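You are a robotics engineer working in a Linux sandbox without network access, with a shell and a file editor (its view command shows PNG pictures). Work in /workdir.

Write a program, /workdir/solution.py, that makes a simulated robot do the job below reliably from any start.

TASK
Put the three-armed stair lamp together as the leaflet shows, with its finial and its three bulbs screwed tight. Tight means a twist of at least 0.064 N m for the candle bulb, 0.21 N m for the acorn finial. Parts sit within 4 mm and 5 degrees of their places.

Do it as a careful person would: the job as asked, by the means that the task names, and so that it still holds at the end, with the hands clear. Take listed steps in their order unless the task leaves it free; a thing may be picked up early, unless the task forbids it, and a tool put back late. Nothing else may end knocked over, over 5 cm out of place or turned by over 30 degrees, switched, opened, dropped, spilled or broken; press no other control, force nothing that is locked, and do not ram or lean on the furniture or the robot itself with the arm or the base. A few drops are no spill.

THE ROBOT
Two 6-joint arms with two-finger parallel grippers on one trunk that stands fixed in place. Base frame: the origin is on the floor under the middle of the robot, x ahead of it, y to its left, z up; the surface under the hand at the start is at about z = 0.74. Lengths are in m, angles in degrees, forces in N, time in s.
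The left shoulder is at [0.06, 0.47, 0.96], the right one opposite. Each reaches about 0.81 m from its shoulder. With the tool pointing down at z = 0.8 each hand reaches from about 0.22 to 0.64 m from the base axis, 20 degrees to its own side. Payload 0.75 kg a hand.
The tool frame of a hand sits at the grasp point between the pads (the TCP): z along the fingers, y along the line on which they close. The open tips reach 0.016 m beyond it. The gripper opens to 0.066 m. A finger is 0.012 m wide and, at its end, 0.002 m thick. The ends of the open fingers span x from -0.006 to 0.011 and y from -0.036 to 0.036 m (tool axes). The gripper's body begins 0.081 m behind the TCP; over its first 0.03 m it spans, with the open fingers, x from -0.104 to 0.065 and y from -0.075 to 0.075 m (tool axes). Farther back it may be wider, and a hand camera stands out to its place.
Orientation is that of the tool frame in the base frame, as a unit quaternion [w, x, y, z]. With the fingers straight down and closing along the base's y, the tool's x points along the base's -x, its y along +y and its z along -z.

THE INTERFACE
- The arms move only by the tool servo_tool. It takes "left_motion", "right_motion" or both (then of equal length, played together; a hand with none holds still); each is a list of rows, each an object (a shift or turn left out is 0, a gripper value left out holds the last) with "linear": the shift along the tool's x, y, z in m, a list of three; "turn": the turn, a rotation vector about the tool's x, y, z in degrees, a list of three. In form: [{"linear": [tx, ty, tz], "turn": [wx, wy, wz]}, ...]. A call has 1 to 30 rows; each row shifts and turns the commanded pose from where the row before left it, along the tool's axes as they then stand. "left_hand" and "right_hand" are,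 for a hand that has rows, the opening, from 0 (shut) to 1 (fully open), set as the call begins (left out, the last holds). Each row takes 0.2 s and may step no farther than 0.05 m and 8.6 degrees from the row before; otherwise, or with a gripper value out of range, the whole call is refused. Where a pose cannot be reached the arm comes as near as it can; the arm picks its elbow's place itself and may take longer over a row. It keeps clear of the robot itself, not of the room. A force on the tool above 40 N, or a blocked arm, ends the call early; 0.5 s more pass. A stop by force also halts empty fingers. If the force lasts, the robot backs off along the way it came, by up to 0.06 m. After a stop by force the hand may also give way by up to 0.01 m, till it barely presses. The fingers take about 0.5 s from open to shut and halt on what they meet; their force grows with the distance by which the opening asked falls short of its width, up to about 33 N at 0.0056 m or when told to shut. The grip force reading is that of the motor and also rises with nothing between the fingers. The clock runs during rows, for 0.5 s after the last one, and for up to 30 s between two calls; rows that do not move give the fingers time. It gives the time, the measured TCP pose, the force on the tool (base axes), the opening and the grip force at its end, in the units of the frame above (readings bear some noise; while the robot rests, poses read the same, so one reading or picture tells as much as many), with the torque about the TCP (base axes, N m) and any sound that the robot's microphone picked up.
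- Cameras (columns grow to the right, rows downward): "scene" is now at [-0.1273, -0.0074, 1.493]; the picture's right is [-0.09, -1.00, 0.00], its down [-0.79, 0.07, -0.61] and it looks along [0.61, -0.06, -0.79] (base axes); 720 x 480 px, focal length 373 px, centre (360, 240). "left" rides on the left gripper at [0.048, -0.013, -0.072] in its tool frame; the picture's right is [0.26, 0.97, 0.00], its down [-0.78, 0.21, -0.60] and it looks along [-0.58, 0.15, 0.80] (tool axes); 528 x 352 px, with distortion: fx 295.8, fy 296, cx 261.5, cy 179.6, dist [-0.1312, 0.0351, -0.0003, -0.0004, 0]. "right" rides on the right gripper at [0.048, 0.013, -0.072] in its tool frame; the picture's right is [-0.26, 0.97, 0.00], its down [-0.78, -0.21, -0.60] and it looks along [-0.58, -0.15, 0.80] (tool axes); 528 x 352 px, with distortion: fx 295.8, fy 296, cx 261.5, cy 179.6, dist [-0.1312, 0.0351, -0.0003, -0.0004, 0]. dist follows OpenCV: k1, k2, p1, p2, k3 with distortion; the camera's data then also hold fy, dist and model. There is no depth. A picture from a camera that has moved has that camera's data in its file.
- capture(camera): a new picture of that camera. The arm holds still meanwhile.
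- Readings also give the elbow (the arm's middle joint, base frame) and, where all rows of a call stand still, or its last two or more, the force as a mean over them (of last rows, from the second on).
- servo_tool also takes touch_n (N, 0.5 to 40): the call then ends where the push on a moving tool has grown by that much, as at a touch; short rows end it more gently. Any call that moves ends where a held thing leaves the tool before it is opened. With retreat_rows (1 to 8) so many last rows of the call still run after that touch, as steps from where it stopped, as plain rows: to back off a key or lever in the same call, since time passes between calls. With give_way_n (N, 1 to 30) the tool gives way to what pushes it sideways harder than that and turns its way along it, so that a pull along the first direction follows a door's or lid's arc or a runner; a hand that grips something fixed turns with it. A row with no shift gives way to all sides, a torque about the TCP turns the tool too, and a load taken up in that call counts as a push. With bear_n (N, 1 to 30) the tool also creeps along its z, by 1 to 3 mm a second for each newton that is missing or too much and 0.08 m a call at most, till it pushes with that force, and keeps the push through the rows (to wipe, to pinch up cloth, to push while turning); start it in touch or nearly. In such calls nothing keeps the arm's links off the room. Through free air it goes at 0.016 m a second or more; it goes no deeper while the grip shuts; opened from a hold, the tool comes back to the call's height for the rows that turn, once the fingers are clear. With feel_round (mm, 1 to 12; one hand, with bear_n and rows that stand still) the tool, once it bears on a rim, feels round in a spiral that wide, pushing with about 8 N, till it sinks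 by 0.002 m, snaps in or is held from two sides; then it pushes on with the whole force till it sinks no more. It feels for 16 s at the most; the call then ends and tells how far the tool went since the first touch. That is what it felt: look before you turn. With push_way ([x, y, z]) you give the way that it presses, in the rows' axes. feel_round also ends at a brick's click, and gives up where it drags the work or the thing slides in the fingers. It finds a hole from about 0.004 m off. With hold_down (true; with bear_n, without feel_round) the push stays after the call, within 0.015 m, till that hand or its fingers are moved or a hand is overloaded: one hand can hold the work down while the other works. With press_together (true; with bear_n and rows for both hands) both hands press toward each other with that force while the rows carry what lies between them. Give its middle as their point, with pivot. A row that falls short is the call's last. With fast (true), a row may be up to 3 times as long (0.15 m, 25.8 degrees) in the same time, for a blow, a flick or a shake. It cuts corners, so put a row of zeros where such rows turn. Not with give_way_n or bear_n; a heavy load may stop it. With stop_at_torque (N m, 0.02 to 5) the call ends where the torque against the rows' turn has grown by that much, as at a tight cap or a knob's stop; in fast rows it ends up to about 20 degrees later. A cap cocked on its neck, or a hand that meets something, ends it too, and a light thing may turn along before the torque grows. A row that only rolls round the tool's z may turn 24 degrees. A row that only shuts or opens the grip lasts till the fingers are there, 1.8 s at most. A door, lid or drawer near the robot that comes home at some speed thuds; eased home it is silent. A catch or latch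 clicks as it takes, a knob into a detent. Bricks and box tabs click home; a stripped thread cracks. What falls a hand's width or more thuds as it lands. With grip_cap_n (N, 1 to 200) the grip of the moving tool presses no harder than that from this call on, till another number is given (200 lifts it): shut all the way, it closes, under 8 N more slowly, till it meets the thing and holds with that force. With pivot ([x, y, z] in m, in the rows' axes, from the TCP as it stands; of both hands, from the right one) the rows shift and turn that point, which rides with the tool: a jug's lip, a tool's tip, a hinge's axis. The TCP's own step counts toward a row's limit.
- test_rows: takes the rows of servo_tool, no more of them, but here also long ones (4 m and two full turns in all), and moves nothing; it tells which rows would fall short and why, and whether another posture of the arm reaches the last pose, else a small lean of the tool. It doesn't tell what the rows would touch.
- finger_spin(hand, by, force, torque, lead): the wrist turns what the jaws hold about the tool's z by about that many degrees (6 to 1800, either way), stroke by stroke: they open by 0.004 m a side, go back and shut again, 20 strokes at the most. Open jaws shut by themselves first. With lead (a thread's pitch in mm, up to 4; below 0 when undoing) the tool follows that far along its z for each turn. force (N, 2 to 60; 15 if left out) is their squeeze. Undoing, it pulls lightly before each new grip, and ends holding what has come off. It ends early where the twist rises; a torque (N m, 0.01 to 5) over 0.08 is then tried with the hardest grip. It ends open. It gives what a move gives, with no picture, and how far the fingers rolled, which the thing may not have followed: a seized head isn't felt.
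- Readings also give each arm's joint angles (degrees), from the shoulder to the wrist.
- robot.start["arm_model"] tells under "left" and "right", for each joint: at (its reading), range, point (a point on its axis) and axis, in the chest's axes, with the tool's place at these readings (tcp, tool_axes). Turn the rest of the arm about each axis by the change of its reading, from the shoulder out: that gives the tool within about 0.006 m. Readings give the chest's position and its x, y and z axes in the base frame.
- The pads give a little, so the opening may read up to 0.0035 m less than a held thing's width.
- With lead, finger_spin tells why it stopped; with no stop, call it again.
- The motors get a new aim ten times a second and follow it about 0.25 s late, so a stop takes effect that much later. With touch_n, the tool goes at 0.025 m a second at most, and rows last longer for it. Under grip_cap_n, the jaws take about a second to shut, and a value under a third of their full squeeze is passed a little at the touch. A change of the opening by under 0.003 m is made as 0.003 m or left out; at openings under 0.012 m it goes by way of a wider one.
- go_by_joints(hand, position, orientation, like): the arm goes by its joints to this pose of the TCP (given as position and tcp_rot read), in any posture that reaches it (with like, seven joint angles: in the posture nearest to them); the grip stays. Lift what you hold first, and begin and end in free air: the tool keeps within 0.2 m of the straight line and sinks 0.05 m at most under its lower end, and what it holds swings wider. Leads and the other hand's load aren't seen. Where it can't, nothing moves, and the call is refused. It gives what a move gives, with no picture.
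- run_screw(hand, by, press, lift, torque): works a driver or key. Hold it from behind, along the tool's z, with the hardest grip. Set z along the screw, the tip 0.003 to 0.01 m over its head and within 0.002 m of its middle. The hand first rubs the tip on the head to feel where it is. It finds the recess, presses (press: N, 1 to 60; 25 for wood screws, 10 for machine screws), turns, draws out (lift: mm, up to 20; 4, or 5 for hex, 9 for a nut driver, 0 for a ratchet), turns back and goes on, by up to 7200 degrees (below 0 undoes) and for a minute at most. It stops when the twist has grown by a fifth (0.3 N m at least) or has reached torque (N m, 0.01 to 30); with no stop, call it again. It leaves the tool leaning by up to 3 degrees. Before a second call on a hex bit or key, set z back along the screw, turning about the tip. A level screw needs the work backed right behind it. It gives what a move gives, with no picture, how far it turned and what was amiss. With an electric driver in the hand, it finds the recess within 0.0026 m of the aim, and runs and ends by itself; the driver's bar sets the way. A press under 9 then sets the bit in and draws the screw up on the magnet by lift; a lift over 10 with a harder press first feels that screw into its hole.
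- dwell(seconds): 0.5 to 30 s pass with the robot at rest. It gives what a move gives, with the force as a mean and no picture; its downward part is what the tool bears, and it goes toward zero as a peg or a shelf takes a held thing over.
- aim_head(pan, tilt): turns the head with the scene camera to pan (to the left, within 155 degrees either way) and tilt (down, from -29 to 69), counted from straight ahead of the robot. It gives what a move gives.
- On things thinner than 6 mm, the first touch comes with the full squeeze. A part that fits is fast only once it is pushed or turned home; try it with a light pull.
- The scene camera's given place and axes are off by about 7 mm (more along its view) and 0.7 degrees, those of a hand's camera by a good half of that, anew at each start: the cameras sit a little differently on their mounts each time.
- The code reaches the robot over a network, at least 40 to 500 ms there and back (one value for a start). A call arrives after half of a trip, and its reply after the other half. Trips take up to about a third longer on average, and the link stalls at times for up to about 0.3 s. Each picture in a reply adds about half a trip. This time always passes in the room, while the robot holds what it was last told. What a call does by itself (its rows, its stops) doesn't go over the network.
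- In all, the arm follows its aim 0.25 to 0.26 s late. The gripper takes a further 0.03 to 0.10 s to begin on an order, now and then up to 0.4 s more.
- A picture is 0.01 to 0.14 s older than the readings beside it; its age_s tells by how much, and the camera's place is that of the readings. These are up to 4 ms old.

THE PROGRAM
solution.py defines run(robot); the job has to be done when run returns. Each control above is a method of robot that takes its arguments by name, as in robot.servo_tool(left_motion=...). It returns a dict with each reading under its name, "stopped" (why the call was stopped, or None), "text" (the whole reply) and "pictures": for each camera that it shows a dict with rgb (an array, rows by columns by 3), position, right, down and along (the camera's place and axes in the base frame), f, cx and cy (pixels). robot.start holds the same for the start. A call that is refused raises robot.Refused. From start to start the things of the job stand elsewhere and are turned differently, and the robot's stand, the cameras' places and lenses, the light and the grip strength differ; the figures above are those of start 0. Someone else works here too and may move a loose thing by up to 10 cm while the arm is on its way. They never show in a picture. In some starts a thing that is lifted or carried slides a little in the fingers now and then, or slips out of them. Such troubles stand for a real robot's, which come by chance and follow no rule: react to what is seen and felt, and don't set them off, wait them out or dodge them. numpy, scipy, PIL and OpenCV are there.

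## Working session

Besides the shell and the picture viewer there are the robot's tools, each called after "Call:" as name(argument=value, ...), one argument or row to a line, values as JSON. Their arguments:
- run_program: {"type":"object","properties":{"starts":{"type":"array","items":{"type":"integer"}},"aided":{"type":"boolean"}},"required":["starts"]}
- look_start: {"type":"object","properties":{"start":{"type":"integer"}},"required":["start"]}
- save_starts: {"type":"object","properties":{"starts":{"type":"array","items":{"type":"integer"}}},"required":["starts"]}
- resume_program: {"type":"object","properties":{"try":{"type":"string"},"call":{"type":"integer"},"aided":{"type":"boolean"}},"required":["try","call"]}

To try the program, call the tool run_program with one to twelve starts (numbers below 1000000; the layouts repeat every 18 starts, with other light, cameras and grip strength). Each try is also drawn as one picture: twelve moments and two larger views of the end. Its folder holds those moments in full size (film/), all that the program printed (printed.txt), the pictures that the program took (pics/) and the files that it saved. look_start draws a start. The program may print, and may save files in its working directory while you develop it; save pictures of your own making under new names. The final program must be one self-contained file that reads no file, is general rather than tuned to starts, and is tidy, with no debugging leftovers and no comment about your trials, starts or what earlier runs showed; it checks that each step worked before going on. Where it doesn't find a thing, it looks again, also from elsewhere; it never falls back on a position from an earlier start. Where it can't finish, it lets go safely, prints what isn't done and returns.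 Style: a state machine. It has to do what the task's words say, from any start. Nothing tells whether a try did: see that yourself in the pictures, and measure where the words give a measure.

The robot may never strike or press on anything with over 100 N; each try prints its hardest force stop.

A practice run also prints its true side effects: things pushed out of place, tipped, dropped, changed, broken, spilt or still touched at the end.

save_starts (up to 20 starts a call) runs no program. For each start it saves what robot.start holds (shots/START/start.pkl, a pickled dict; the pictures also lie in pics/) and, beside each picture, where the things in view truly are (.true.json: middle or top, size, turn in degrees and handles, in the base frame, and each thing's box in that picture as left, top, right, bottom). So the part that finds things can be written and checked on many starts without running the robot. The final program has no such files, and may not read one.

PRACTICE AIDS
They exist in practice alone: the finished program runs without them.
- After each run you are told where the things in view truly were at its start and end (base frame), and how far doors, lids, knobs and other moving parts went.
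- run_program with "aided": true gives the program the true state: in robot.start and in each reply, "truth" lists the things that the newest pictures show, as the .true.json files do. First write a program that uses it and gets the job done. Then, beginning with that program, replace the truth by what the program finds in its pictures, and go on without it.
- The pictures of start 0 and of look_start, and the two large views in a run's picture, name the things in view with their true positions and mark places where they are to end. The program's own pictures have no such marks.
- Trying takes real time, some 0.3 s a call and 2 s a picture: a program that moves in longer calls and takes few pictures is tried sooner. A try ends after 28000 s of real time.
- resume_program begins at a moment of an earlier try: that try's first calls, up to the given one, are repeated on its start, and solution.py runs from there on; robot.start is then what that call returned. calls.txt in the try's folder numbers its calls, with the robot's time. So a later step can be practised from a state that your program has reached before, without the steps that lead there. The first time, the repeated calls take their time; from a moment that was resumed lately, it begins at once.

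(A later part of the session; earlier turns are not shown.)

```bash
cd /workdir && cat src/h_world.py
```

```text
# ---------------------------------------------------------------- the robot among the things

class Head:
    """The scene camera's pose as the robot gives it."""

    def __init__(self, picture):
        self.T = from_picture(picture)

    @staticmethod
    def jacobian():
        return np.zeros((6, Belief.SIZE))


class World:
    """All that is known about the robot and the table, kept up to date from pictures."""

    SEEN = 0.5

    def __init__(self, robot):
        self.robot, self.belief, self.rng = robot, Belief(), np.random.default_rng(0)
        self.kinds, self.open_fingers = catalogue(), Shape(finger_solids())
        self.free_room = Shape([Lathe([(0, 0), (160, 0), (160, 150), (0, 150)], BRASS)], 8 * MM)
        self.hands = [Hand(self.belief, self.call, robot.start, name) for name in ('left', 'right')]
        self.head = Head(robot.start['pictures']['scene'])
        self.eye = Body(self.belief, np.eye(4), self.head)
        self.eye.loosen(0.6, (5, 5, 9), self.eye.T)
        self.things = [Thing(self.belief, kind) for kind in self.kinds.values() for _ in range(kind.count)]
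        self.table_colours, self.table_sides, self.mirages = {}, None, []
        self.reserved, self.to_come = [], []

    def call(self, tool, **arguments):
        try:
            reply = getattr(self.robot, tool)(**arguments)
        except self.robot.Refused as refusal:
            raise Refusal(f'{tool} was refused: {refusal}') from None
        if 'left_position' in reply:
            for hand in self.hands:
                hand.read(reply)
        return reply

    def all(self, name):
        return [thing for thing in self.things if thing.kind.name == name]

    def known(self, but=()):
        return [thing for thing in self.things if thing.known and thing not in but]

    def on_table(self, points):
        """How far each point (x, y) lies inside the table's edge."""
        return -(points @ self.table_sides[:, :2].T + self.table_sides[:, 2]).max(-1)

    # -- looking

    def find_table(self, view):
        """Takes the table's outline from the green that a view from the head shows."""
        green = cv2.morphologyEx((view.share[..., GREEN] > 0.6).astype(np.uint8), cv2.MORPH_OPEN, np.ones((5, 5)))
        _, patches, sizes, _ = cv2.connectedComponentsWithStats(green)
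        pixels = np.argwhere(patches == 1 + np.argmax(sizes[1:, cv2.CC_STAT_AREA]))[:, ::-1]
        outline = cv2.convexHull(pixels.astype(np.int32))[:, 0]
        self.table_sides = ConvexHull(view.on_level(outline, TABLE_Z)[:, :2]).equations

    def table_in(self, view):
        """The pixels of a view that look down on the table, well inside its edge."""
        pixels = np.mgrid[0:view.width:4, 0:view.height:4].T
        inside = self.on_table(view.on_level(pixels, TABLE_Z)[..., :2]) > 15 * MM
        return cv2.resize(inside.astype(np.uint8), (view.width, view.height), interpolation=cv2.INTER_NEAREST) > 0

    def picture(self, hand=None):
        """A new view from a hand's camera, or from the head."""
        name, camera = (hand.name, hand.camera) if hand else ('scene', self.eye)
        picture = self.call('capture', camera=name)['pictures'][name]
        if hand:
            hand.read_picture(picture)
        else:
            self.head.T = from_picture(picture)
        colour = table_colour(picture['rgb'])
        if colour is not None or name not in self.table_colours:
            self.table_colours[name] = np.array([137.0, 150.0, 124.0]) if colour is None else colour
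        view = View(picture, camera.T, self.table_colours[name])
        view.camera = camera
        return view

    def mask_robot(self, view):
        view.robot_depth[:] = 9
        for hand in self.hands:
            if view.camera is not hand.camera:
                for centre, radius in zip(*hand.balls()):
                    view.hide_behind(centre + CUBE * (0.85 * radius + 4 * MM), 1)
                continue
            depths = np.arange(16, -65, -4)
            sections = [[(x, y + hand.opening / MM / 2, z) for x in s[:2] for y in s[2:]]
                        for z, s in zip(depths, map(finger_section, depths))]
            for mirror in (1, -1):
                for piece in zip(sections, sections[1:]):
                    view.hide_behind(apply(hand.T, np.vstack(piece) * (MM, mirror * MM, MM)), 3)

    def find_fingers(self, hand, view):
        """Measures how the camera sits on the hand, from the open fingers in its picture."""
        relation = hand.fingers.against(hand.camera)
        spread = relation @ self.belief.P @ relation.T
        fit = best_fit(view, self.open_fingers, hand.T, spread, [], False, self.rng)
        if fit is None or fit.support < 0.4:
            return False
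        self.belief.update(fit.rows @ relation, fit.values, fit.noise())
        view.T = hand.camera.T
        return True

    def in_front_of(self, view, thing, T):
        """The known things that may hide parts of a thing at pose T."""
        eye, middle = view.T[:3, 3], apply(T, thing.shape.centre)
        way, found = unit(middle - eye), []
        for other in self.known(but=[thing]):
            to = other.middle - eye
            if norm(to - way * np.clip(to @ way, 0, norm(middle - eye))) < other.shape.radius + thing.shape.radius:
                found.append((other.shape, other.T))
        return found

    def measure(self, view, thing, thorough):
        """Fits a thing near where it is believed to be, and learns from that.

        Gives True if it is there, False if it is not, and None if this view cannot tell.
        """
        relation, others = thing.against(view.camera), self.in_front_of(view, thing, thing.T)
        spread, fit, play, merit = relation @ self.belief.P @ relation.T, None, None, -1
        pockets_filled = thing.kind.name == 'foot' and all(arm.in_lamp for arm in self.all('arm'))
        looks_round = thing.kind.is_round or pockets_filled
        for k, wider in enumerate(thing.plays()[:3 if thorough else 1]):
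            tried = best_fit(view, thing.shape, thing.T, spread + wider, others, looks_round, self.rng)
            if tried is None:
                return None
            if tried.support * min(1, tried.edges / max((fit or tried).edges, 1) + 0.2) - 0.025 * k > merit:
                fit, play, merit = tried, wider, tried.support - 0.025 * k
        note_fit(self, view, thing, fit)
        if fit.support < self.SEEN or fit.edges < 20:
            return False if fit.support < 0.35 and fit.edges >= 30 else None
        if self.belief.surprise(fit.rows @ relation, fit.values, fit.noise()) > 25:
            if fit.support < 0.6:
                return None
            self.belief.P[thing.slot, thing.slot] += play + np.outer(fit.step, fit.step)
        self.learn(view, thing, fit)
        return True

    def learn(self, view, thing, fit):
        self.belief.update(fit.rows @ thing.against(view.camera), fit.values, fit.noise())
        view.T = view.camera.T
        if thing.kind.name == 'foot' and not any(arm.in_lamp or arm.grip is not None for arm in self.all('arm')):
            turn, margin = pocket_turn(view, thing.T)
            if abs(turn) > 5 * DEG and margin > 0.03:
                say('pockets turned', turn / DEG, margin)
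                thing.local = thing.local @ rz(turn)
                thing.loosen(3 * UP, 0, thing.T)

    def look(self, hand=None, first=()):
        """Takes a picture and measures all that it shows; gives the view, with the outcome for each thing."""
        view = self.picture(hand)
        self.mask_robot(view)
        sizes = {}
        for thing in self.known():
            middle = apply(inv(view.T), thing.middle)
            size = view.focal[0] * thing.shape.radius / norm(middle)
            outside = np.abs(view.project(middle) - view.middle) - view.middle
            if middle[2] > 0 and outside.max() < size and (hand is None or norm(middle) < 0.45 or thing in first):
                sizes[thing] = size
        view.outcome = {}
        order = sorted(sizes, key=lambda t: (t.kind.name == 'leaflet', t.parent is not None, t in first, -sizes[t]))
        for thing in order:
            view.outcome[thing] = seen = self.measure(view, thing, thing in first)
            if seen is not None:
                thing.misses = 0 if seen else thing.misses + 1
        return view

    # -- keeping clear

    @staticmethod
    def gaps(centres, radii, obstacles, limit):
        """For each set of balls, its least distance from the obstacles (shape, pose), up to limit."""
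        least = np.full(len(centres), limit)
        for shape, T in obstacles:
            offset = centres - apply(T, shape.centre)
            near = np.einsum('kni,kni->kn', offset, offset) < (shape.radius + radii + limit) ** 2
            sets, balls = np.nonzero(near)
            if len(sets):
                np.minimum.at(least, sets, shape.distance(apply(inv(T), centres[sets, balls])) - radii[balls])
        return least

    def obstacles(self, but=()):
        return [(thing.shape, thing.T) for thing in self.known(but)]

    def clearance(self, hand, q, opening, obstacles, limit=30 * MM, others=True, floor=TABLE_Z):
        """For each posture, how far the hand and arm stay from the table, the obstacles and the rest of the robot."""
        frames, gripper = hand.frames(q), gripper_balls(opening)
        limb = limb_balls(frames)
        centres = np.concatenate([apply(frames[-1], gripper[:, :3]), limb], 1)
        radii = np.r_[gripper[:, 3], LIMB_RADII]
        padded = radii + np.where(radii > 16 * MM, 4 * MM, 0)
        lowest = (centres[..., 2] - 2 * padded + radii).min(1)
        least = np.minimum(self.gaps(centres, padded, obstacles, limit), lowest - floor)
        bench = np.maximum(centres[:, :len(gripper), 0] - 0.195, centres[:, :len(gripper), 2] - 0.84)
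        least = np.minimum(least, (bench - padded[:len(gripper)]).min(1))
        body = centres[:, :len(BODY_BALLS) - 3, None]
        own = np.linalg.norm(body - limb[:, None], axis=3) - BODY_BALLS[:-3, 3, None] - (LIMB_RADII - 10 * MM)
        least = np.minimum(least, np.where(own.min((1, 2)) < 0, -1, 1))
        if others:
            there, sizes = self.other(hand).balls()
            big, large = radii > 10 * MM, sizes > 10 * MM
            apart = np.linalg.norm(centres[:, big, None] - there[large], axis=3) - radii[big, None] - sizes[large]
            least = np.minimum(least, apart.min((1, 2)) - 40 * MM)
        return least

    def load_clearance(self, thing, poses, obstacles, limit=30 * MM):
        points = apply(poses, thing.shape.skin[:250])
        least = self.gaps(points, np.zeros(points.shape[1]), obstacles, limit)
        return np.minimum(least, points[..., 2].min(1) - TABLE_Z)

    def other(self, hand):
        return self.hands[1 - self.hands.index(hand)]

    # -- travelling

    @property
    def safe_level(self):
        """The height to keep above: while the place of a part is in doubt, it may stand anywhere."""
        return TABLE_Z + 65 * MM * any(thing.kind.is_part and not thing.checked for thing in self.things)

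    def room_at(self, hand, q):
        """How far the hand and its load stay from all else; a load also keeps in from the table's edge."""
        obstacles = self.obstacles(but=[hand.load])
        room = self.clearance(hand, q, hand.opening, obstacles, floor=self.safe_level)
        if hand.load:
            poses = hand.frames(q)[-1] @ hand.load.local
            inside = self.on_table(apply(poses, hand.load.shape.centre[None])[:, 0, :2])
            room = np.min([room, self.load_clearance(hand.load, poses, obstacles), 0.3 * inside], 0)
        return room

    def route(self, hand, goal, margin):
        """Postures that lead to the goal by straight moves of the joints, clear of everything and as low as may be."""
        def between(a, b):
            return np.linspace(a, b, 2 + int(np.abs((b - a) * (0.6, 0.6, 0.5, 0.25, 0.25, 0.12)).sum() / (12 * MM)))

        def free(a, b):
            q = between(a, b)
            tips = hand.frames(q)[-1][:, :3, 3]
            away = np.linalg.norm(tips[:, None] - tips[[0, -1]], axis=2)
            need = np.minimum(margin, (self.room_at(hand, q[[0, -1]]) - 3 * MM + 0.2 * away).min(1))
            return all((self.room_at(hand, q[k::3]) >= need[k::3]).all() for k in range(min(3, len(q))))

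        def raised(q, height):
            for inward in (0, 0.3, 0.7):
                T = hand.frames(q)[-1]
                back = unit((shoulder(hand.side) - T[:3, 3]) * (1, 1, 0))
                higher = hand.posture_near(moved(T, height * (UP + inward * back)), q)
                if within_limits(higher):
                    return higher
            return q

        def exits(q):
            """The posture itself and those straight above it that can be reached from it, by height."""
            found, least = {0: q}, min(self.room_at(hand, q[None])[0], margin) - 3 * MM
            for height in (0.03, 0.06, 0.1, 0.15, 0.22):
                room = self.room_at(hand, between(q, raised(q, height)))
                if room.min() >= least and room[-1] > margin / 2:
                    found[height] = raised(q, height)
            return found

        if free(hand.q, goal):
            return [goal]
        ups, downs = exits(hand.q), exits(goal)
        for up, down in sorted(((up, down) for up in ups for down in downs), key=lambda pair: sum(pair) + max(pair)):
            a, b = ups[up], downs[down]
            over = raised((a + b) / 2, 0.06)
            for stops in [[a, b]] + [[a, over, b]] * bool(self.room_at(hand, over[None])[0] > margin):
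                if all(free(p, q) for p, q in zip(stops, stops[1:])):
                    return stops[not up:] + [goal] * bool(down)
        trees = [[[hand.q] * bool(up) + [a] for up, a in ups.items()],
                 [[goal] * bool(down) + [b] for down, b in downs.items()]]
        for _ in range(150):
            base = raised(hand.q + self.rng.uniform() * (goal - hand.q), self.rng.uniform(0.02, 0.25))
            q = np.clip(base + self.rng.normal(0, (12, 8, 8, 12, 12, 30)) * DEG, JOINT_LOW, JOINT_HIGH)
            if self.room_at(hand, q[None])[0] < margin:
                continue
            joined = []
            for tree in trees:
                nearest = sorted(tree, key=lambda branch: norm(branch[-1] - q))[:2]
                joined.append(next((branch + [q] for branch in nearest if free(branch[-1], q)), None))
                tree += [joined[-1]] if joined[-1] else []
            if all(joined):
                return joined[0][1:] + joined[1][-2::-1]
        return None

    def travel(self, hand, goal):
        """Takes a hand through free air to a posture."""
        stops = self.route(hand, goal, 22 * MM) or self.route(hand, goal, 10 * MM)
        if stops is None:
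            raise Trouble(f'no free way for the {hand.name} hand')
        for before, stop in zip([hand.q] + stops, stops):
            legs = int(np.ceil(np.abs((stop - before) * (1, 1, 1, 0.5, 0.7, 0.3)).max() / (40 * DEG)))
            for leg in range(1, legs + 1):
                q = before + (stop - before) * leg / legs
                if leg == legs or abs(q[4]) > 8 * DEG:
                    hand.jump(q)

    def park(self, hand):
        """Takes a hand out of the other's way and out of the head's view."""
        if np.abs(hand.q - PARKED).max() > 8 * DEG:
            self.travel(hand, PARKED)

    def viewpoints(self, hand, point, but=()):
        """Postures from which a hand's camera has a point in view between its fingers, as (cost, hand, posture)."""
        yaw, pitch, distance = np.meshgrid(np.arange(0, 360, 22.5) * DEG, np.array([-15, 0, 15, 30, 45]) * DEG,
                                           (0.19, 0.24, 0.3))
        tools, distance = tool_facing(yaw.ravel(), pitch.ravel()), distance.ravel()
        cameras = tools @ hand.camera.local
        sight = cameras[:, :3, :3] @ unit((0.03 * hand.side, -0.17, 1))
        eyes = point - distance[:, None] * sight
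        tools[:, :3, 3] = eyes - cameras[:, :3, 3]
        q = hand.postures(tools)[:, 0]
        cost = 0.3 * strain(q) + 25 * distance + (np.arccos(-sight[:, 2]) / (15 * DEG) - 2.2) ** 2
        cost += 0.2 * np.abs(q - hand.q).sum(1)
        live = np.flatnonzero(np.isfinite(cost))
        room = self.clearance(hand, q[live], FULL_OPENING, self.obstacles(), others=False, floor=self.safe_level)
        live = live[room > 25 * MM]
        for shape, T in self.obstacles(but):
            into = inv(T)
            cost[live] += 5 * shape.blocks(np.tile(apply(into, point), (len(live), 1)), apply(into, eyes[live]), 0.01)
        return [(cost[k], hand, q[k]) for k in live]

    def go_and_see(self, point, but=(), vary=0):
        """Takes the camera that is best placed for it to a view of a point; gives its hand, or None."""
        views = [view for hand in self.hands for view in self.viewpoints(hand, point, but)]
        views.sort(key=lambda view: view[0] + self.rng.uniform(0, 2 * min(vary, 3)))
        for _, hand, q in views[:4]:
            self.park(self.other(hand))
            if self.route(hand, q, 22 * MM):
                self.travel(hand, q)
                if hand.opening < FULL_OPENING - 4 * MM:
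                    hand.set_opening(FULL_OPENING)
                return hand
        return None
```

```bash
cd /workdir && cat src/k_carry.py
```

```text
# ---------------------------------------------------------------- handling one thing

class Grasp:
    """One hand's hold on one thing, from the approach to the release."""

    def __init__(self, world, thing, source, row):
        self.world, self.thing, self.kind, self.hand = world, thing, thing.kind, source.hand
        self.source, self.q = source.place, source.q[row]
        self.relation = inv(thing.T) @ source.tools[row]
        self.row, self.width, self.point = row, thing.kind.width[row], thing.kind.points[row]
        self.opening, self.held, self.rescues, self.over, self.view = thing.kind.opening[row], 0.0, 0, True, None
        say('take', self.kind.name, world.things.index(thing), self.hand.name, 'pitch', self.kind.pitch[row] / DEG, 'yaw', self.kind.yaw[row] / DEG, 'cost', source.cost[row], self.q / DEG)

    def tool(self, back=0.0):
        return self.thing.T @ backed(self.relation, back)

    def drawn_back(self, tool, distance):
        return tool @ inv(self.relation) @ backed(self.relation, distance)

    def see(self, *more):
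        self.view = self.world.look(self.hand, [*more, self.thing])
        return self.view.outcome.get(self.thing)

    def approach(self):
        world, hand, thing = self.world, self.hand, self.thing
        world.park(world.other(hand))
        hand.set_opening(self.opening)
        world.travel(hand, hand.posture_near(self.tool(STANDOFF), self.q))
        for back, pace in ((26 * MM, 20 * MM), (0, 6 * MM)):
            seen = self.see()
            if back and thing.may_lie_otherwise and Search(world, self.view, [thing]).revise(thing):
                raise Trouble(f'the {self.kind.name} lies otherwise than it seemed')
            if seen is False or (seen is None and back and not self.view.outcome.get(thing.parent)):
                thing.checked = False
                raise Trouble(f'the {self.kind.name} is not where it was')
            self.over = False
            hand.glide(self.tool(back), pace)
        hand.settle(self.tool(), within=1 * MM, tries=3)
        say('settled', untwist(inv(self.tool()) @ hand.T) / ([DEG] * 3 + [MM] * 3))

    def shut(self):
        self.hand.set_opening(0, self.kind.squeeze)
        self.held = self.hand.opening
        say('grip', self.hand.opening / MM, self.width / MM)
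        if not -5.5 * MM < self.hand.opening - self.width < 2 * MM:
            self.thing.checked = False
            raise Trouble(f'the fingers did not close on the {self.kind.name} as they should')

    def close(self):
        """Takes hold of the thing, which the fingers bring into their middle, and a block square to their pads."""
        hand, thing = self.hand, self.thing
        thing.pass_to(hand)
        try:
            self.shut()
        except Trouble:
            thing.pass_to(self.source.parent)
            raise
        hand.load = thing
        thing.grip, thing.seat, thing.done, thing.turns = self.point, None, False, 0
        point, across = apply(thing.T, self.point), hand.T[:3, 1]
        frame = pose(hand.T[:3, :3], point)
        thing.loosen((2, 0.7, 2), (0.3, 2, 0.3), frame)
        flats = thing.T[:3, 1] * np.sign(thing.T[:3, 1] @ across)
        square = turned(thing.T, swing(flats, across), point) if thing.held_firmly else thing.T
        centred = moved(square, -apply(inv(hand.T), point)[1] * across)
        thing.pull(centred, 0.03 if thing.held_firmly else 1e3, (1e3, 0.2, 1e3), frame, hand)

    def watch(self, pivot, *more):
        """Measures the thing in the hand, where it may have turned by about this many degrees."""
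        thing = self.thing
        if thing.held_firmly:
            thing.loosen(0, 0.1 * pivot * UP, thing.T)
        else:
            frame = pose(self.hand.T[:3, :3], apply(thing.T, self.point))
            thing.loosen(pivot * np.array([0.3, 1, 0.3]), 0.1 * pivot, frame)
        if not (self.see(*more) or (thing.held_firmly and self.holds()) or self.see(*more) or self.regain()):
            raise Trouble(f'the {self.kind.name} does not show in the fingers as it should')

    def regain(self):
        """Seeks the thing where it may have turned and slid down in the fingers; tells whether it is found."""
        world, hand, thing = self.world, self.hand, self.thing
        grip, across = apply(thing.T, self.point), hand.T[:3, 1]
        doubt = (4, 7, 4), (5, 0.5, 5), pose(hand.T[:3, :3], grip)
        fits = [best_fit(self.view, thing.shape, moved(turned(thing.T, pivot * DEG * across, grip), -slid * MM * UP),
                         thing.covariance(*doubt), [], self.kind.is_round, world.rng)
                for pivot in range(-45, 46, 15) for slid in (0, 12, 24)]
        fit = max((fit for fit in fits if fit and fit.edges > 40), key=lambda fit: fit.support, default=None)
        say('regain', fit and (fit.support, untwist(inv(thing.T) @ fit.T) / ([DEG] * 3 + [MM] * 3)))
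        if fit is None or fit.support < world.SEEN or not self.holds():
            return False
        thing.put(inv(hand.T) @ fit.guess, hand)
        thing.loosen(*doubt)
        world.learn(self.view, thing, fit)
        self.point = thing.grip = self.point + (apply(inv(thing.T), grip) - self.point) * UP
        return True

    def lift(self):
        self.hand.glide(moved(self.hand.T, self.source.clear_height * UP), 8 * MM, free=False)
        self.hand.learn_sag()
        self.watch(1)
        say('in hand', untwist(self.relation @ self.thing.local) / ([DEG] * 3 + [MM] * 3), 'sag', self.hand.sag / DEG)

    def drag(self, place):
        """Slides the thing over the table to a place; the growing lag of the arm supplies the force."""
        hand, thing = self.hand, self.thing
        sag, height = hand.sag, hand.T[2, 3]
        for _ in range(16):
            way = (place.T[:3, 3] - thing.T[:3, 3]) * (1, 1, 0)
            say('drag', way / MM, heading(thing.T[:3, 0]) / DEG, force(hand))
            if norm(way) < 6 * MM:
                break
            goal = moved(hand.T, unit(way) * min(norm(way), 35 * MM) + (height + 1 * MM - hand.T[2, 3]) * UP)
            hand.glide(goal, 5 * MM, free=False)
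            hand.learn_sag()
            thing.loosen(2, 1, shift(*hand.T[:3, 3]))
            self.see()
        hand.sag = sag

    def holds(self):
        return self.hand.opening > self.held - 4 * MM

    def rise(self):
        """Takes the held thing straight up until it is clear of all else, as far as the arm can."""
        hand, thing, room = self.hand, self.thing, -1
        for _ in range(6):
            before, room = room, self.world.load_clearance(thing, thing.T[None], self.world.obstacles(but=[thing]))[0]
            higher, clear = moved(hand.T, 20 * MM * UP), room > 15 * MM or 4 * MM < room < before + 2 * MM
            if clear or not within_limits(hand.posture_near(higher, hand.q)):
                break
            hand.glide(higher, 5 * MM, free=False)
        hand.learn_sag()

    def give_up(self, parent=None):
        """From now on the thing does not go with the hand."""
        thing = self.thing
        thing.pass_to(parent)
        self.hand.load = thing.grip = None
        thing.checked = False
        thing.loosen(1.5, 1.5, thing.level_frame)
        if thing.kind.name == 'foot':
            level = shift(*thing.T[:2, 3], TABLE_Z) @ rz(heading(thing.T[:3, 0]))
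            thing.pull(level, (0.1, 0.1, 1e3), (1e3, 1e3, 0.1), shift(*thing.T[:3, 3]))

    def withdraw(self):
        """Opens the fingers and backs away along them."""
        self.hand.set_opening(self.opening)
        self.over = True
        self.hand.glide(self.drawn_back(self.hand.T, STANDOFF), 10 * MM)

    def release(self, parent=None):
        thing = self.thing
        self.hand.relax()
        self.hand.set_opening(self.width + 3 * MM)
        self.give_up(parent)
        self.withdraw()
        thing.checked = bool(self.see())
        find_seat(self.world, thing)
        say('released', thing.checked, thing.seat and (inv(thing.seat.T) @ thing.T)[:3, 3] / MM, lean(thing.T) / DEG, truth_near(thing))

    def abandon(self):
        """Lowers the thing until it meets what is below it, and lets go."""
        hand, thing = self.hand, self.thing
        for _ in range(30):
            room = self.world.load_clearance(thing, thing.T[None], self.world.obstacles(but=[thing]))[0]
            if room < 1.5 * MM or not self.holds():
                break
            hand.glide(moved(hand.frames(hand.rest)[-1], -room * UP), 5 * MM, free=False)
        self.release()


class Fastening(Grasp):
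    """Work on a part that stands this high in its seat, with the grasp that has the lowest price."""

    def __init__(self, world, thing, height, price):
        self.seat, self.height = thing.seat, height
        place = Place(self.seat.local @ shift(z=height), self.seat.parent)
        options = [Access(world, hand, thing, place, world.obstacles(but=[thing])) for hand in world.hands]
        access = min(options, key=lambda option: price(option).min())
        row = np.argmin(price(access))
        if np.isinf(price(access)[row]):
            raise Trouble(f'no hand reaches the {thing.kind.name} in its seat')
        super().__init__(world, thing, access, row)
        self.facing = access.tools[row]


class Pushing(Fastening):
    """The shut fingertips on the block of a lamp arm that stands part way in its pocket."""

    BLOCK_TOP = np.array([-88.5, 0, -29.9]) * MM
    DROOP = shift(1.4 * MM, 0, -1.6 * MM) @ ry(2 * DEG)

    def __init__(self, world, thing):
        pitch = thing.kind.pitch
        near_rod = np.maximum(np.where(pitch > 0, 20, 30) - np.abs(pitch) / DEG, 0) / 5
        super().__init__(world, thing, HALF_IN + 3 * MM,
                         lambda access: np.where(on_block(thing.kind.grasps), access.cost + near_rod ** 2, np.inf))
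        self.opening, self.height = 0.0, max(self.seat.error(thing)[2], HALF_IN) + 6 * MM
        self.tip = np.array([7 if pitch[self.row] > 0 else -0.5, 0, 16]) * MM

    def top(self, height):
        return apply(self.seat.T, self.BLOCK_TOP + height * UP)

    def tool(self, back=0.0):
        return pose(self.facing[:3, :3], self.top(self.height + back)) @ shift(*-self.tip)

    def fasten(self):
        for goal in (self.height - 12 * MM, -4 * MM, -10 * MM):
            self.hand.slide_to(self.tip, self.top(goal), 2.5 * MM, False)
        rest = (apply(self.hand.T, self.tip) - self.top(0))[2]
        say('pushed', (apply(self.hand.T, self.tip) - self.top(0)) / MM, force(self.hand), truth_near(self.thing))
        self.hand.slide_to(self.tip, self.top(25 * MM), 8 * MM, False)
        self.thing.checked = False
        if abs(rest) > (4.5 + 0.5 * self.thing.troubles) * MM:
            self.thing.loosen(2, (2, 2, 6), self.thing.level_frame)
            raise Trouble('the arm does not go home in its pocket')
        self.thing.take_seat(self.DROOP)
        self.withdraw()


class Screwing(Fastening):
    """A hold from straight above on a part that stands on its thread."""

    DEPTH, SWING, FACET, STIFF = 6 * MM, 143 * DEG, 30 * DEG, 0.1

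    def __init__(self, world, thing):
        def price(access):
            wound = np.nan_to_num(access.hand.side * access.q[:, 5] - self.SWING) / (60 * DEG)
            return np.where(thing.kind.pitch == 0, strain(access.q, True) + wound ** 2, np.inf)

        super().__init__(world, thing, self.thread_left(thing), price)

    @staticmethod
    def thread_left(thing):
        return max(thing.kind.thread - thing.turns * thing.kind.lead * MM, 0)

    def tool(self, back=0.0):
        grip = apply(self.seat.T, (self.thread_left(self.thing) + self.point[2]) * UP)
        upright = rz(heading(self.facing[:3, 1]) - np.pi / 2) @ TOOL_DOWN
        return self.drawn_back(moved(upright, grip + self.DEPTH * UP), back)

    def drawn_back(self, tool, distance):
        """An arm that is stretched out can only rise if it leans the hand toward its shoulder."""
        higher, outward = moved(tool, distance * UP), unit((tool[:3, 3] - shoulder(self.hand.side)) * (1 - UP))
        slant = np.clip(55 * DEG - self.q[2], 0, 24 * DEG) / 2 * distance / STANDOFF
        return turned(higher, slant * np.cross(outward, UP), higher[:3, 3])

    def regrip(self, roll):
        """Sets the open hand anew, with the wrist rolled this far clockwise from its middle, and shuts it."""
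        hand = self.hand
        hand.roll(hand.unrolled + roll)
        self.facing = hand.T
        self.see(self.seat.parent)
        hand.settle(self.tool(), within=1 * MM, tries=3)
        say('start', (inv(self.tool()) @ hand.T)[:3, 3] / MM, self.seat.error(self.thing) / MM, hand.q / DEG)
        self.shut()

    def wind(self, way):
        """Turns the part in (1) or out (-1) by a whole swing of the wrist; tells whether it met a stop."""
        hand, thing, end, stopped = self.hand, self.thing, way * self.SWING, False
        self.regrip(-end)
        try:
            hand.roll(2 * end, (end / np.pi * self.kind.lead + 0.7) * MM, 8.2 * DEG, stop_at_torque=self.STIFF)
        except Trouble:
            if not self.holds():
                raise
            stopped = True
        thing.turns = max(thing.turns + (end - hand.unrolled) / (2 * np.pi), 0)
        say('stroke', thing.turns, stopped, hand.twist, self.held / MM, hand.opening / MM, truth_near(thing))
        hand.set_opening(self.opening)
        thing.take_seat(shift(z=self.thread_left(thing)))
        return stopped

    def tighten(self, roll, twist):
        """Turns the part on in small steps until the wrist bears this twist; tells whether it came to that.

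        A stop by torque would not do: the wrist overshoots it and then turns the part back.
        """
        hand, twists = self.hand, [0.0]
        self.regrip(roll)
        while np.mean(twists[-2:]) < twist and len(twists) <= 16:
            hand.roll(2 * DEG)
            twists.append(hand.twist)
        say('tighten', twist, np.array(twists), self.held / MM, hand.opening / MM, truth_near(self.thing))
        hand.set_opening(self.opening)
        return np.mean(twists[-2:]) >= twist

    def is_down(self):
        """Whether the part has had its turns, or else is seen to be at the end of its thread."""
        if self.thread_left(self.thing) < 0.2 * self.kind.thread:
            return True
        self.thing.loosen(0, 4 * UP, self.thing.T)
        return self.see(self.seat.parent) and self.seat.error(self.thing)[2] < 1.5 * MM

    def fasten(self):
        """Turns until the part is down and tight. Where it binds on the way, it is turned back a stroke.

        The twist is read with the friction of wrist and thread in it, so some more is asked for. The pads bear
        most on a pair of the part's facets, so after a slip they are set at another angle.
        """
        thing, spare = self.thing, [0.1, 0.085, 0.07]
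        for _ in range(20):
            if thing.spins_idly:
                break
            if not self.wind(1):
                continue
            rolls = self.FACET * (self.world.rng.random() + np.array([0, 0.5, 0.25, 0.75])) - self.SWING
            if not any(self.tighten(roll, self.kind.torque + spare[0]) for roll in rolls):
                del spare[0]
                if not spare:
                    raise Trouble(f'the {self.kind.name} slips in the fingers before it is tight')
            elif self.is_down():
                thing.turns = self.kind.thread / (self.kind.lead * MM)
                thing.take_seat()
                return self.withdraw()
            else:
                self.wind(-1)
        raise Trouble(f'the {self.kind.name} does not take its thread')


class Rake:
    """Brings a thing that no grasp suits to where one does: it is pinched askew, or pushed, over the table."""

    NARROW, TIP = 16 * MM, np.array([3, 0, 16]) * MM
    STARTS = [(0, 0)] + [(lead * MM, aside) for lead in (12, 30) for aside in (0, -0.7, 0.7)]

    def __init__(self, world, thing):
        self.world, self.thing, self.obstacles = world, thing, world.obstacles(but=[thing])
        ways = rz(np.arange(12) * np.pi / 6)[:, :3, 0]
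        options = [(cost + then + world.rng.uniform(0, min(thing.troubles, 4)), move, *rest)
                   for move in np.vstack([70 * MM * ways, 35 * MM * ways])
                   for then in [self.prospect(move)] if np.isfinite(then)
                   for hand in world.hands for lead, aside in self.STARTS
                   for cost, *rest in [self.stroke(hand, move, lead, aside)]]
        best = min(options, key=lambda option: option[0], default=[np.inf])
        if not np.isfinite(best[0]):
            raise Trouble(f'there is no way to move the {thing.kind.name}')
        self.move, self.hand, self.q, self.path, self.opening = best[1:]

    def prospect(self, move):
        """The cost of taking the thing after it has moved so; infinite if there is no room for that move."""
        world, thing = self.world, self.thing
        track = np.array([moved(thing.T, part * move + 3 * MM * UP) for part in (0.3, 0.6, 1, 1.4)])
        nears_edge = world.on_table((thing.middle + 1.4 * move)[:2]) < min(0.06, world.on_table(thing.middle[:2]) - MM)
        if nears_edge or world.load_clearance(thing, track, self.obstacles).min() <= 0:
            return np.inf
        then = easiest(world, thing, Place(moved(thing.T, move)), self.obstacles + world.to_come)
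        return min(then.cost[then.best], 20) + 0.1 / norm(move)

    def stroke(self, hand, move, lead, aside):
        """The best stroke that begins astride the thing, or so far behind it and so far toward one of its ends.

        Gives its cost, the hand, its first posture, its path and the opening.
        """
        thing, way, opening = self.thing, unit(move), self.NARROW if lead else FULL_OPENING
        outline = apply(thing.T, thing.shape.skin) - thing.middle
        across = outline @ np.cross(UP, way)
        line = aside * (across * np.sign(aside)).max()
        behind = (outline[np.argsort(np.abs(across - line))[:len(outline) // 3]] @ way).min()
        edge = thing.middle + behind * way + line * np.cross(UP, way) if lead else apply(thing.T, thing.kind.points[0])
        edge[2] = TABLE_Z + 8 * MM
        start, end = edge - lead * way, edge + move
        facings = tool_facing(*np.mgrid[0:360:11.25, -67.5:68:7.5].reshape(2, -1) * DEG) @ shift(*-self.TIP)
        drawn = shift(z=20 * MM) @ facings @ shift(z=-25 * MM)
        paths = np.array([shift(*start) @ drawn, shift(*start) @ facings, shift(*end) @ facings,
                          shift(*end - min(lead, 15 * MM) * way) @ drawn])
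        q = hand.postures(paths)
        cost = np.where(np.abs(q - q[0]).max((0, 3)) < 45 * DEG, strain(q, True).max(0), np.inf)
        q, cost = q[:, np.arange(len(facings)), np.argmin(cost, 1)], cost.min(1)
        cost += 4 * np.abs(facings[:, :3, 1] @ way) + 4 * (1 + facings[:, 2, 2]) + 4 * (lead > 0) + 6 * abs(aside)
        for stage in range(4):
            live = np.flatnonzero(np.isfinite(cost))
            obstacles = self.obstacles + [(thing.shape, thing.T)] * (stage < 2)
            room = self.world.clearance(hand, q[stage, live], opening, obstacles, 8 * MM, others=False)
            cost[live] += np.where(room > 2 * MM, (8 * MM - room) / (3 * MM), np.inf)
        best = np.argmin(cost)
        return cost[best], hand, q[0, best], paths[:, best], opening

    def push(self):
        world, hand, thing = self.world, self.hand, self.thing
        _, start, end, away = self.path
        say('rake', thing.kind.name, hand.name, self.opening / MM, (end - start)[:3, 3] / MM, self.q / DEG)
        world.park(world.other(hand))
        hand.set_opening(self.opening)
        world.travel(hand, self.q)
        world.look(hand, [thing])
        hand.glide(start, 6 * MM)
        hand.settle(start, self.TIP, 1.5 * MM, 2)
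        thing.checked = False
        thing.put(moved(thing.T, self.move))
        thing.loosen(10, 10, thing.level_frame)
        if self.opening > self.NARROW:
            hand.set_opening(0)
        hand.glide(end, 4 * MM, free=False)
        hand.set_opening(self.opening)
        hand.glide(away, 6 * MM, free=False)


class Setting:
    """Brings a held thing to the best of some places and sets it in. Heights count from where it is to end."""

    def __init__(self, grasp, places):
        self.grasp, self.world, self.hand, self.thing = grasp, grasp.world, grasp.hand, grasp.thing
        held = inv(self.thing.local)[None]
        if self.thing.kind.is_round:
            held = rz(np.arange(YAWS) * 2 * np.pi / YAWS + np.pi / 2 - heading(held[0, :3, 1])) @ held
        obstacles = self.world.obstacles(but=[self.thing])
        options = [Access(self.world, self.hand, self.thing, place, obstacles, held, grasp.row) for place in places]
        access = min(options, key=lambda a: a.cost[a.best] + a.place.cost, default=None)
        if access is None or not access.open:
            raise Trouble(f'the {self.thing.kind.name} cannot be set down as it is held')
        self.place, self.q, self.tilt = access.place, access.q[access.best], np.zeros(3)
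        self.end = self.thing.kind.thread * self.place.in_lamp
        self.spin = (inv(self.place.T) @ access.tools[access.best] @ self.thing.local)[:3, :3]
        say('put', self.thing.kind.name, 'on', self.place.parent and self.place.parent.kind.name, self.place.T[:3, 3] / MM, 'cost', access.cost[access.best], self.q / DEG)

    @property
    def peg(self):
        return apply(self.thing.local, self.place.peg)

    def spot(self, height, aside=(0, 0)):
        return apply(self.place.T, self.place.peg + (*aside, 0)) + height * UP

    def tool(self, height, aside=(0, 0)):
        R = self.place.T[:3, :3] @ exp(self.tilt) @ self.spin
        return pose(R, self.spot(height, aside)) @ shift(*-self.place.peg) @ inv(self.thing.local)

    @property
    def off(self):
        """How far the peg lies beside its way in."""
        d = apply(self.thing.T, self.place.peg) - self.spot(0)
        return (self.place.T[:3, :3].T @ (d - d[2] * UP))[:2]

    @property
    def height(self):
        return (apply(self.thing.T, self.place.peg) - self.spot(0))[2]

    def watch(self, pivot):
        self.grasp.watch(pivot, *filter(None, [self.place.parent]))
        self.say('seen')

    def arrive(self):
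        self.world.travel(self.hand, self.hand.posture_near(self.tool(self.place.clear_height), self.q))
        self.watch(1)
        parent, outcome = self.place.parent, self.grasp.view.outcome
        lamp_seen = any(seen and (thing.in_lamp or thing.kind.name == 'foot') for thing, seen in outcome.items())
        if parent and parent.misses and not (self.place.in_lamp and lamp_seen):
            parent.checked = False
            raise Trouble(f'the {parent.kind.name} is not where it was')

    def hover(self, height, aside=(0, 0), within=0.8 * MM):
        """Comes down in short steps, each of which also mends the sideways error."""
        hand = self.hand
        q = hand.posture_near(self.tool(height - 6 * MM, aside), hand.q)
        obstacles = self.world.obstacles(but=[self.thing])
        if not within_limits(q, True) or self.world.clearance(hand, q[None], hand.opening, obstacles)[0] < -1 * MM:
            raise Trouble(f'no room to set the {self.thing.kind.name} in as it is held')
        if self.place.depth > height + 10 * MM:
            hand.settle(self.tool(self.place.depth + 8 * MM), self.peg, 2 * MM, 3)
            hand.slide_to(self.peg, self.spot(height + 10 * MM), 8 * MM)
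        hand.settle(self.tool(height + 10 * MM, aside), self.peg, 3 * MM, 3)
        self.watch(0.5)
        hand.settle(self.tool(height + 8 * MM, aside), self.peg, 4 * MM, 2)
        for _ in range(7):
            if self.height < height + 1 * MM and norm(self.off - aside) < within:
                break
            hand.slide_to(self.peg, self.spot(max(height, self.height - 3 * MM), aside), free=False)
            if hand.effort > 1.8:
                break
            hand.learn_sag()
        self.say('hover')

    def press(self, height, aside=(0, 0)):
        self.hand.slide_to(self.peg, self.spot(height, aside), 2.5 * MM, False)
        self.say('pressed')

    def rub(self, radius, push, sink=1.5 * MM, rock=0.0):
        """Takes the peg to and fro through its way in, in ever new directions, while it pushes and rocks."""
        height, poses, forces = self.height, [], []
        for k in range(1, 30):
            way, phase = np.array([np.cos(k * np.pi / 28), np.sin(k * np.pi / 28)]), min(k, 28) * np.pi / 4
            self.tilt = rock * np.sin(phase / 2) * np.array([0.4, 1, 0])
            poses.append(self.tool(height - sink * min(k / 20, 1), radius * np.sin(phase) * way))
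            forces.append((*0.35 * push * np.cos(phase - np.pi / 8) * (k < 29) * way, -push))
        self.bear(poses, forces)

    def bear(self, poses, forces):
        """Goes through poses while the peg pushes with forces that are given along the place's axes."""
        self.hand.follow(poses, False, [self.hand.give(self.peg, self.place.T[:3, :3] @ force) for force in forces])
        self.say('borne')

    def draw_into_corner(self, sideways, down):
        """Pushes the dipped corner toward both walls, then toward each in turn, so that it does not stick on one."""
        parts = np.linspace(0.25, 1, 4)
        self.bear([self.tool(self.height, (1 - part) * self.off) for part in parts],
                  [(-2 * part, 2 * part, -down) for part in parts])
        shares = np.tile([1, 1, 0.5, 0, 0, 0.5], 2)
        self.bear([self.tool(self.height, self.off)] * len(shares),
                  [(-sideways * share, sideways * (1 - share), -down) for share in shares])

    def straighten(self, dither):
        """Rights a block whose corner is in the pocket, pressing it into that corner and turning it to and fro."""
        first, height, aside, poses, forces = self.tilt, self.height, self.off, [], []
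        for k in range(1, 19):
            self.tilt = max(1 - k / 12, 0) * first + dither * np.sin(k * np.pi / 3) * (k > 6) * UP
            poses.append(self.tool(height - np.interp(k, (0, 6, 18), (0, 1, 5)) * MM, aside))
            sideways = np.interp(k, (0, 12, 18), (3.5, 2.5, 0))
            forces.append((-sideways, sideways, -np.interp(k, (0, 18), (3.5, 6))))
        self.bear(poses, forces)

    def enter_corner_first(self, attempt):
        """A square block finds its pocket tilted: one corner dips in and is drawn into the pocket's corner."""
        depth, inside = self.place.depth, np.array([3, -3]) * MM
        self.tilt = CORNER_FIRST * (1, 0.8)[attempt % 2]
        self.hover(depth + 3 * MM, inside, 1.5 * MM)
        self.press(depth - 3.5 * MM, inside)
        self.draw_into_corner(*((4.5, 6), (3.5, 6), (4.5, 8), (5.5, 6))[attempt])
        if norm(self.off) > 6 * MM:
            return False
        self.straighten(min(attempt, 1.5) * DEG)
        return self.height < depth - 4 * MM

    def enter_straight(self, attempt):
        """A round part is pressed on where it seems to belong, later a little beside that, and rubbed till it sinks."""
        gate = self.place.gate
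        inside = gate - min(3 * MM, (gate - self.end) / 2)
        aside = self.world.rng.normal(0, min(attempt, 2) * 0.5 * MM, 2)
        self.hover(gate + 2 * MM, aside)
        self.press(gate - 4 * MM, aside)
        self.watch(2)
        if self.height > inside:
            self.rub((2.5 + 0.5 * attempt) * MM, 2.0)
            self.watch(2)
        return self.height < inside

    def enter(self):
        if self.place.depth == 0:
            self.hover(5 * MM, within=3 * MM)
            return
        for attempt in range(4):
            if (self.enter_corner_first if self.place.snug else self.enter_straight)(attempt):
                return
            self.hand.relax()
            self.hand.glide(moved(self.hand.T, 15 * MM * UP), 5 * MM, free=False)
            self.hand.learn_sag()
            self.place.parent.loosen(0.5 * UP, 1 - UP, self.place.parent.level_frame)
            self.watch(2)
        raise Trouble(f'the {self.thing.kind.name} does not find its way in')

    def lower(self):
        """Presses on lightly until the thing is down or goes no farther; a block only until it is half in."""
        if self.place.snug:
            self.press(HALF_IN - 3 * MM)
            self.rub(1 * MM, 2.0, max(self.height - HALF_IN + 2 * MM, 0), 1.5 * DEG)
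            return self.watch(3)
        stuck = 0
        for _ in range(20):
            before = self.height
            step = 7 if before < 16 * MM or before > self.place.gate - 18 * MM else 14
            goal = max(before - step * MM, self.end - 3 * MM)
            self.press(goal)
            if self.height < self.end + 1 * MM:
                break
            if self.height > max(goal + 3 * MM, self.end + 2.5 * MM) and self.place.depth:
                self.rub((1.5 + 0.5 * stuck) * MM, 2.0 + 0.5 * stuck, rock=min(stuck, 1.5) * DEG)
                self.watch(1)
            stuck = stuck + 1 if self.height > before - 1 * MM else 0
            if stuck >= (1 if self.height < 2.5 * MM or self.thing.kind.torque else 4):
                break
        self.watch(1)
```

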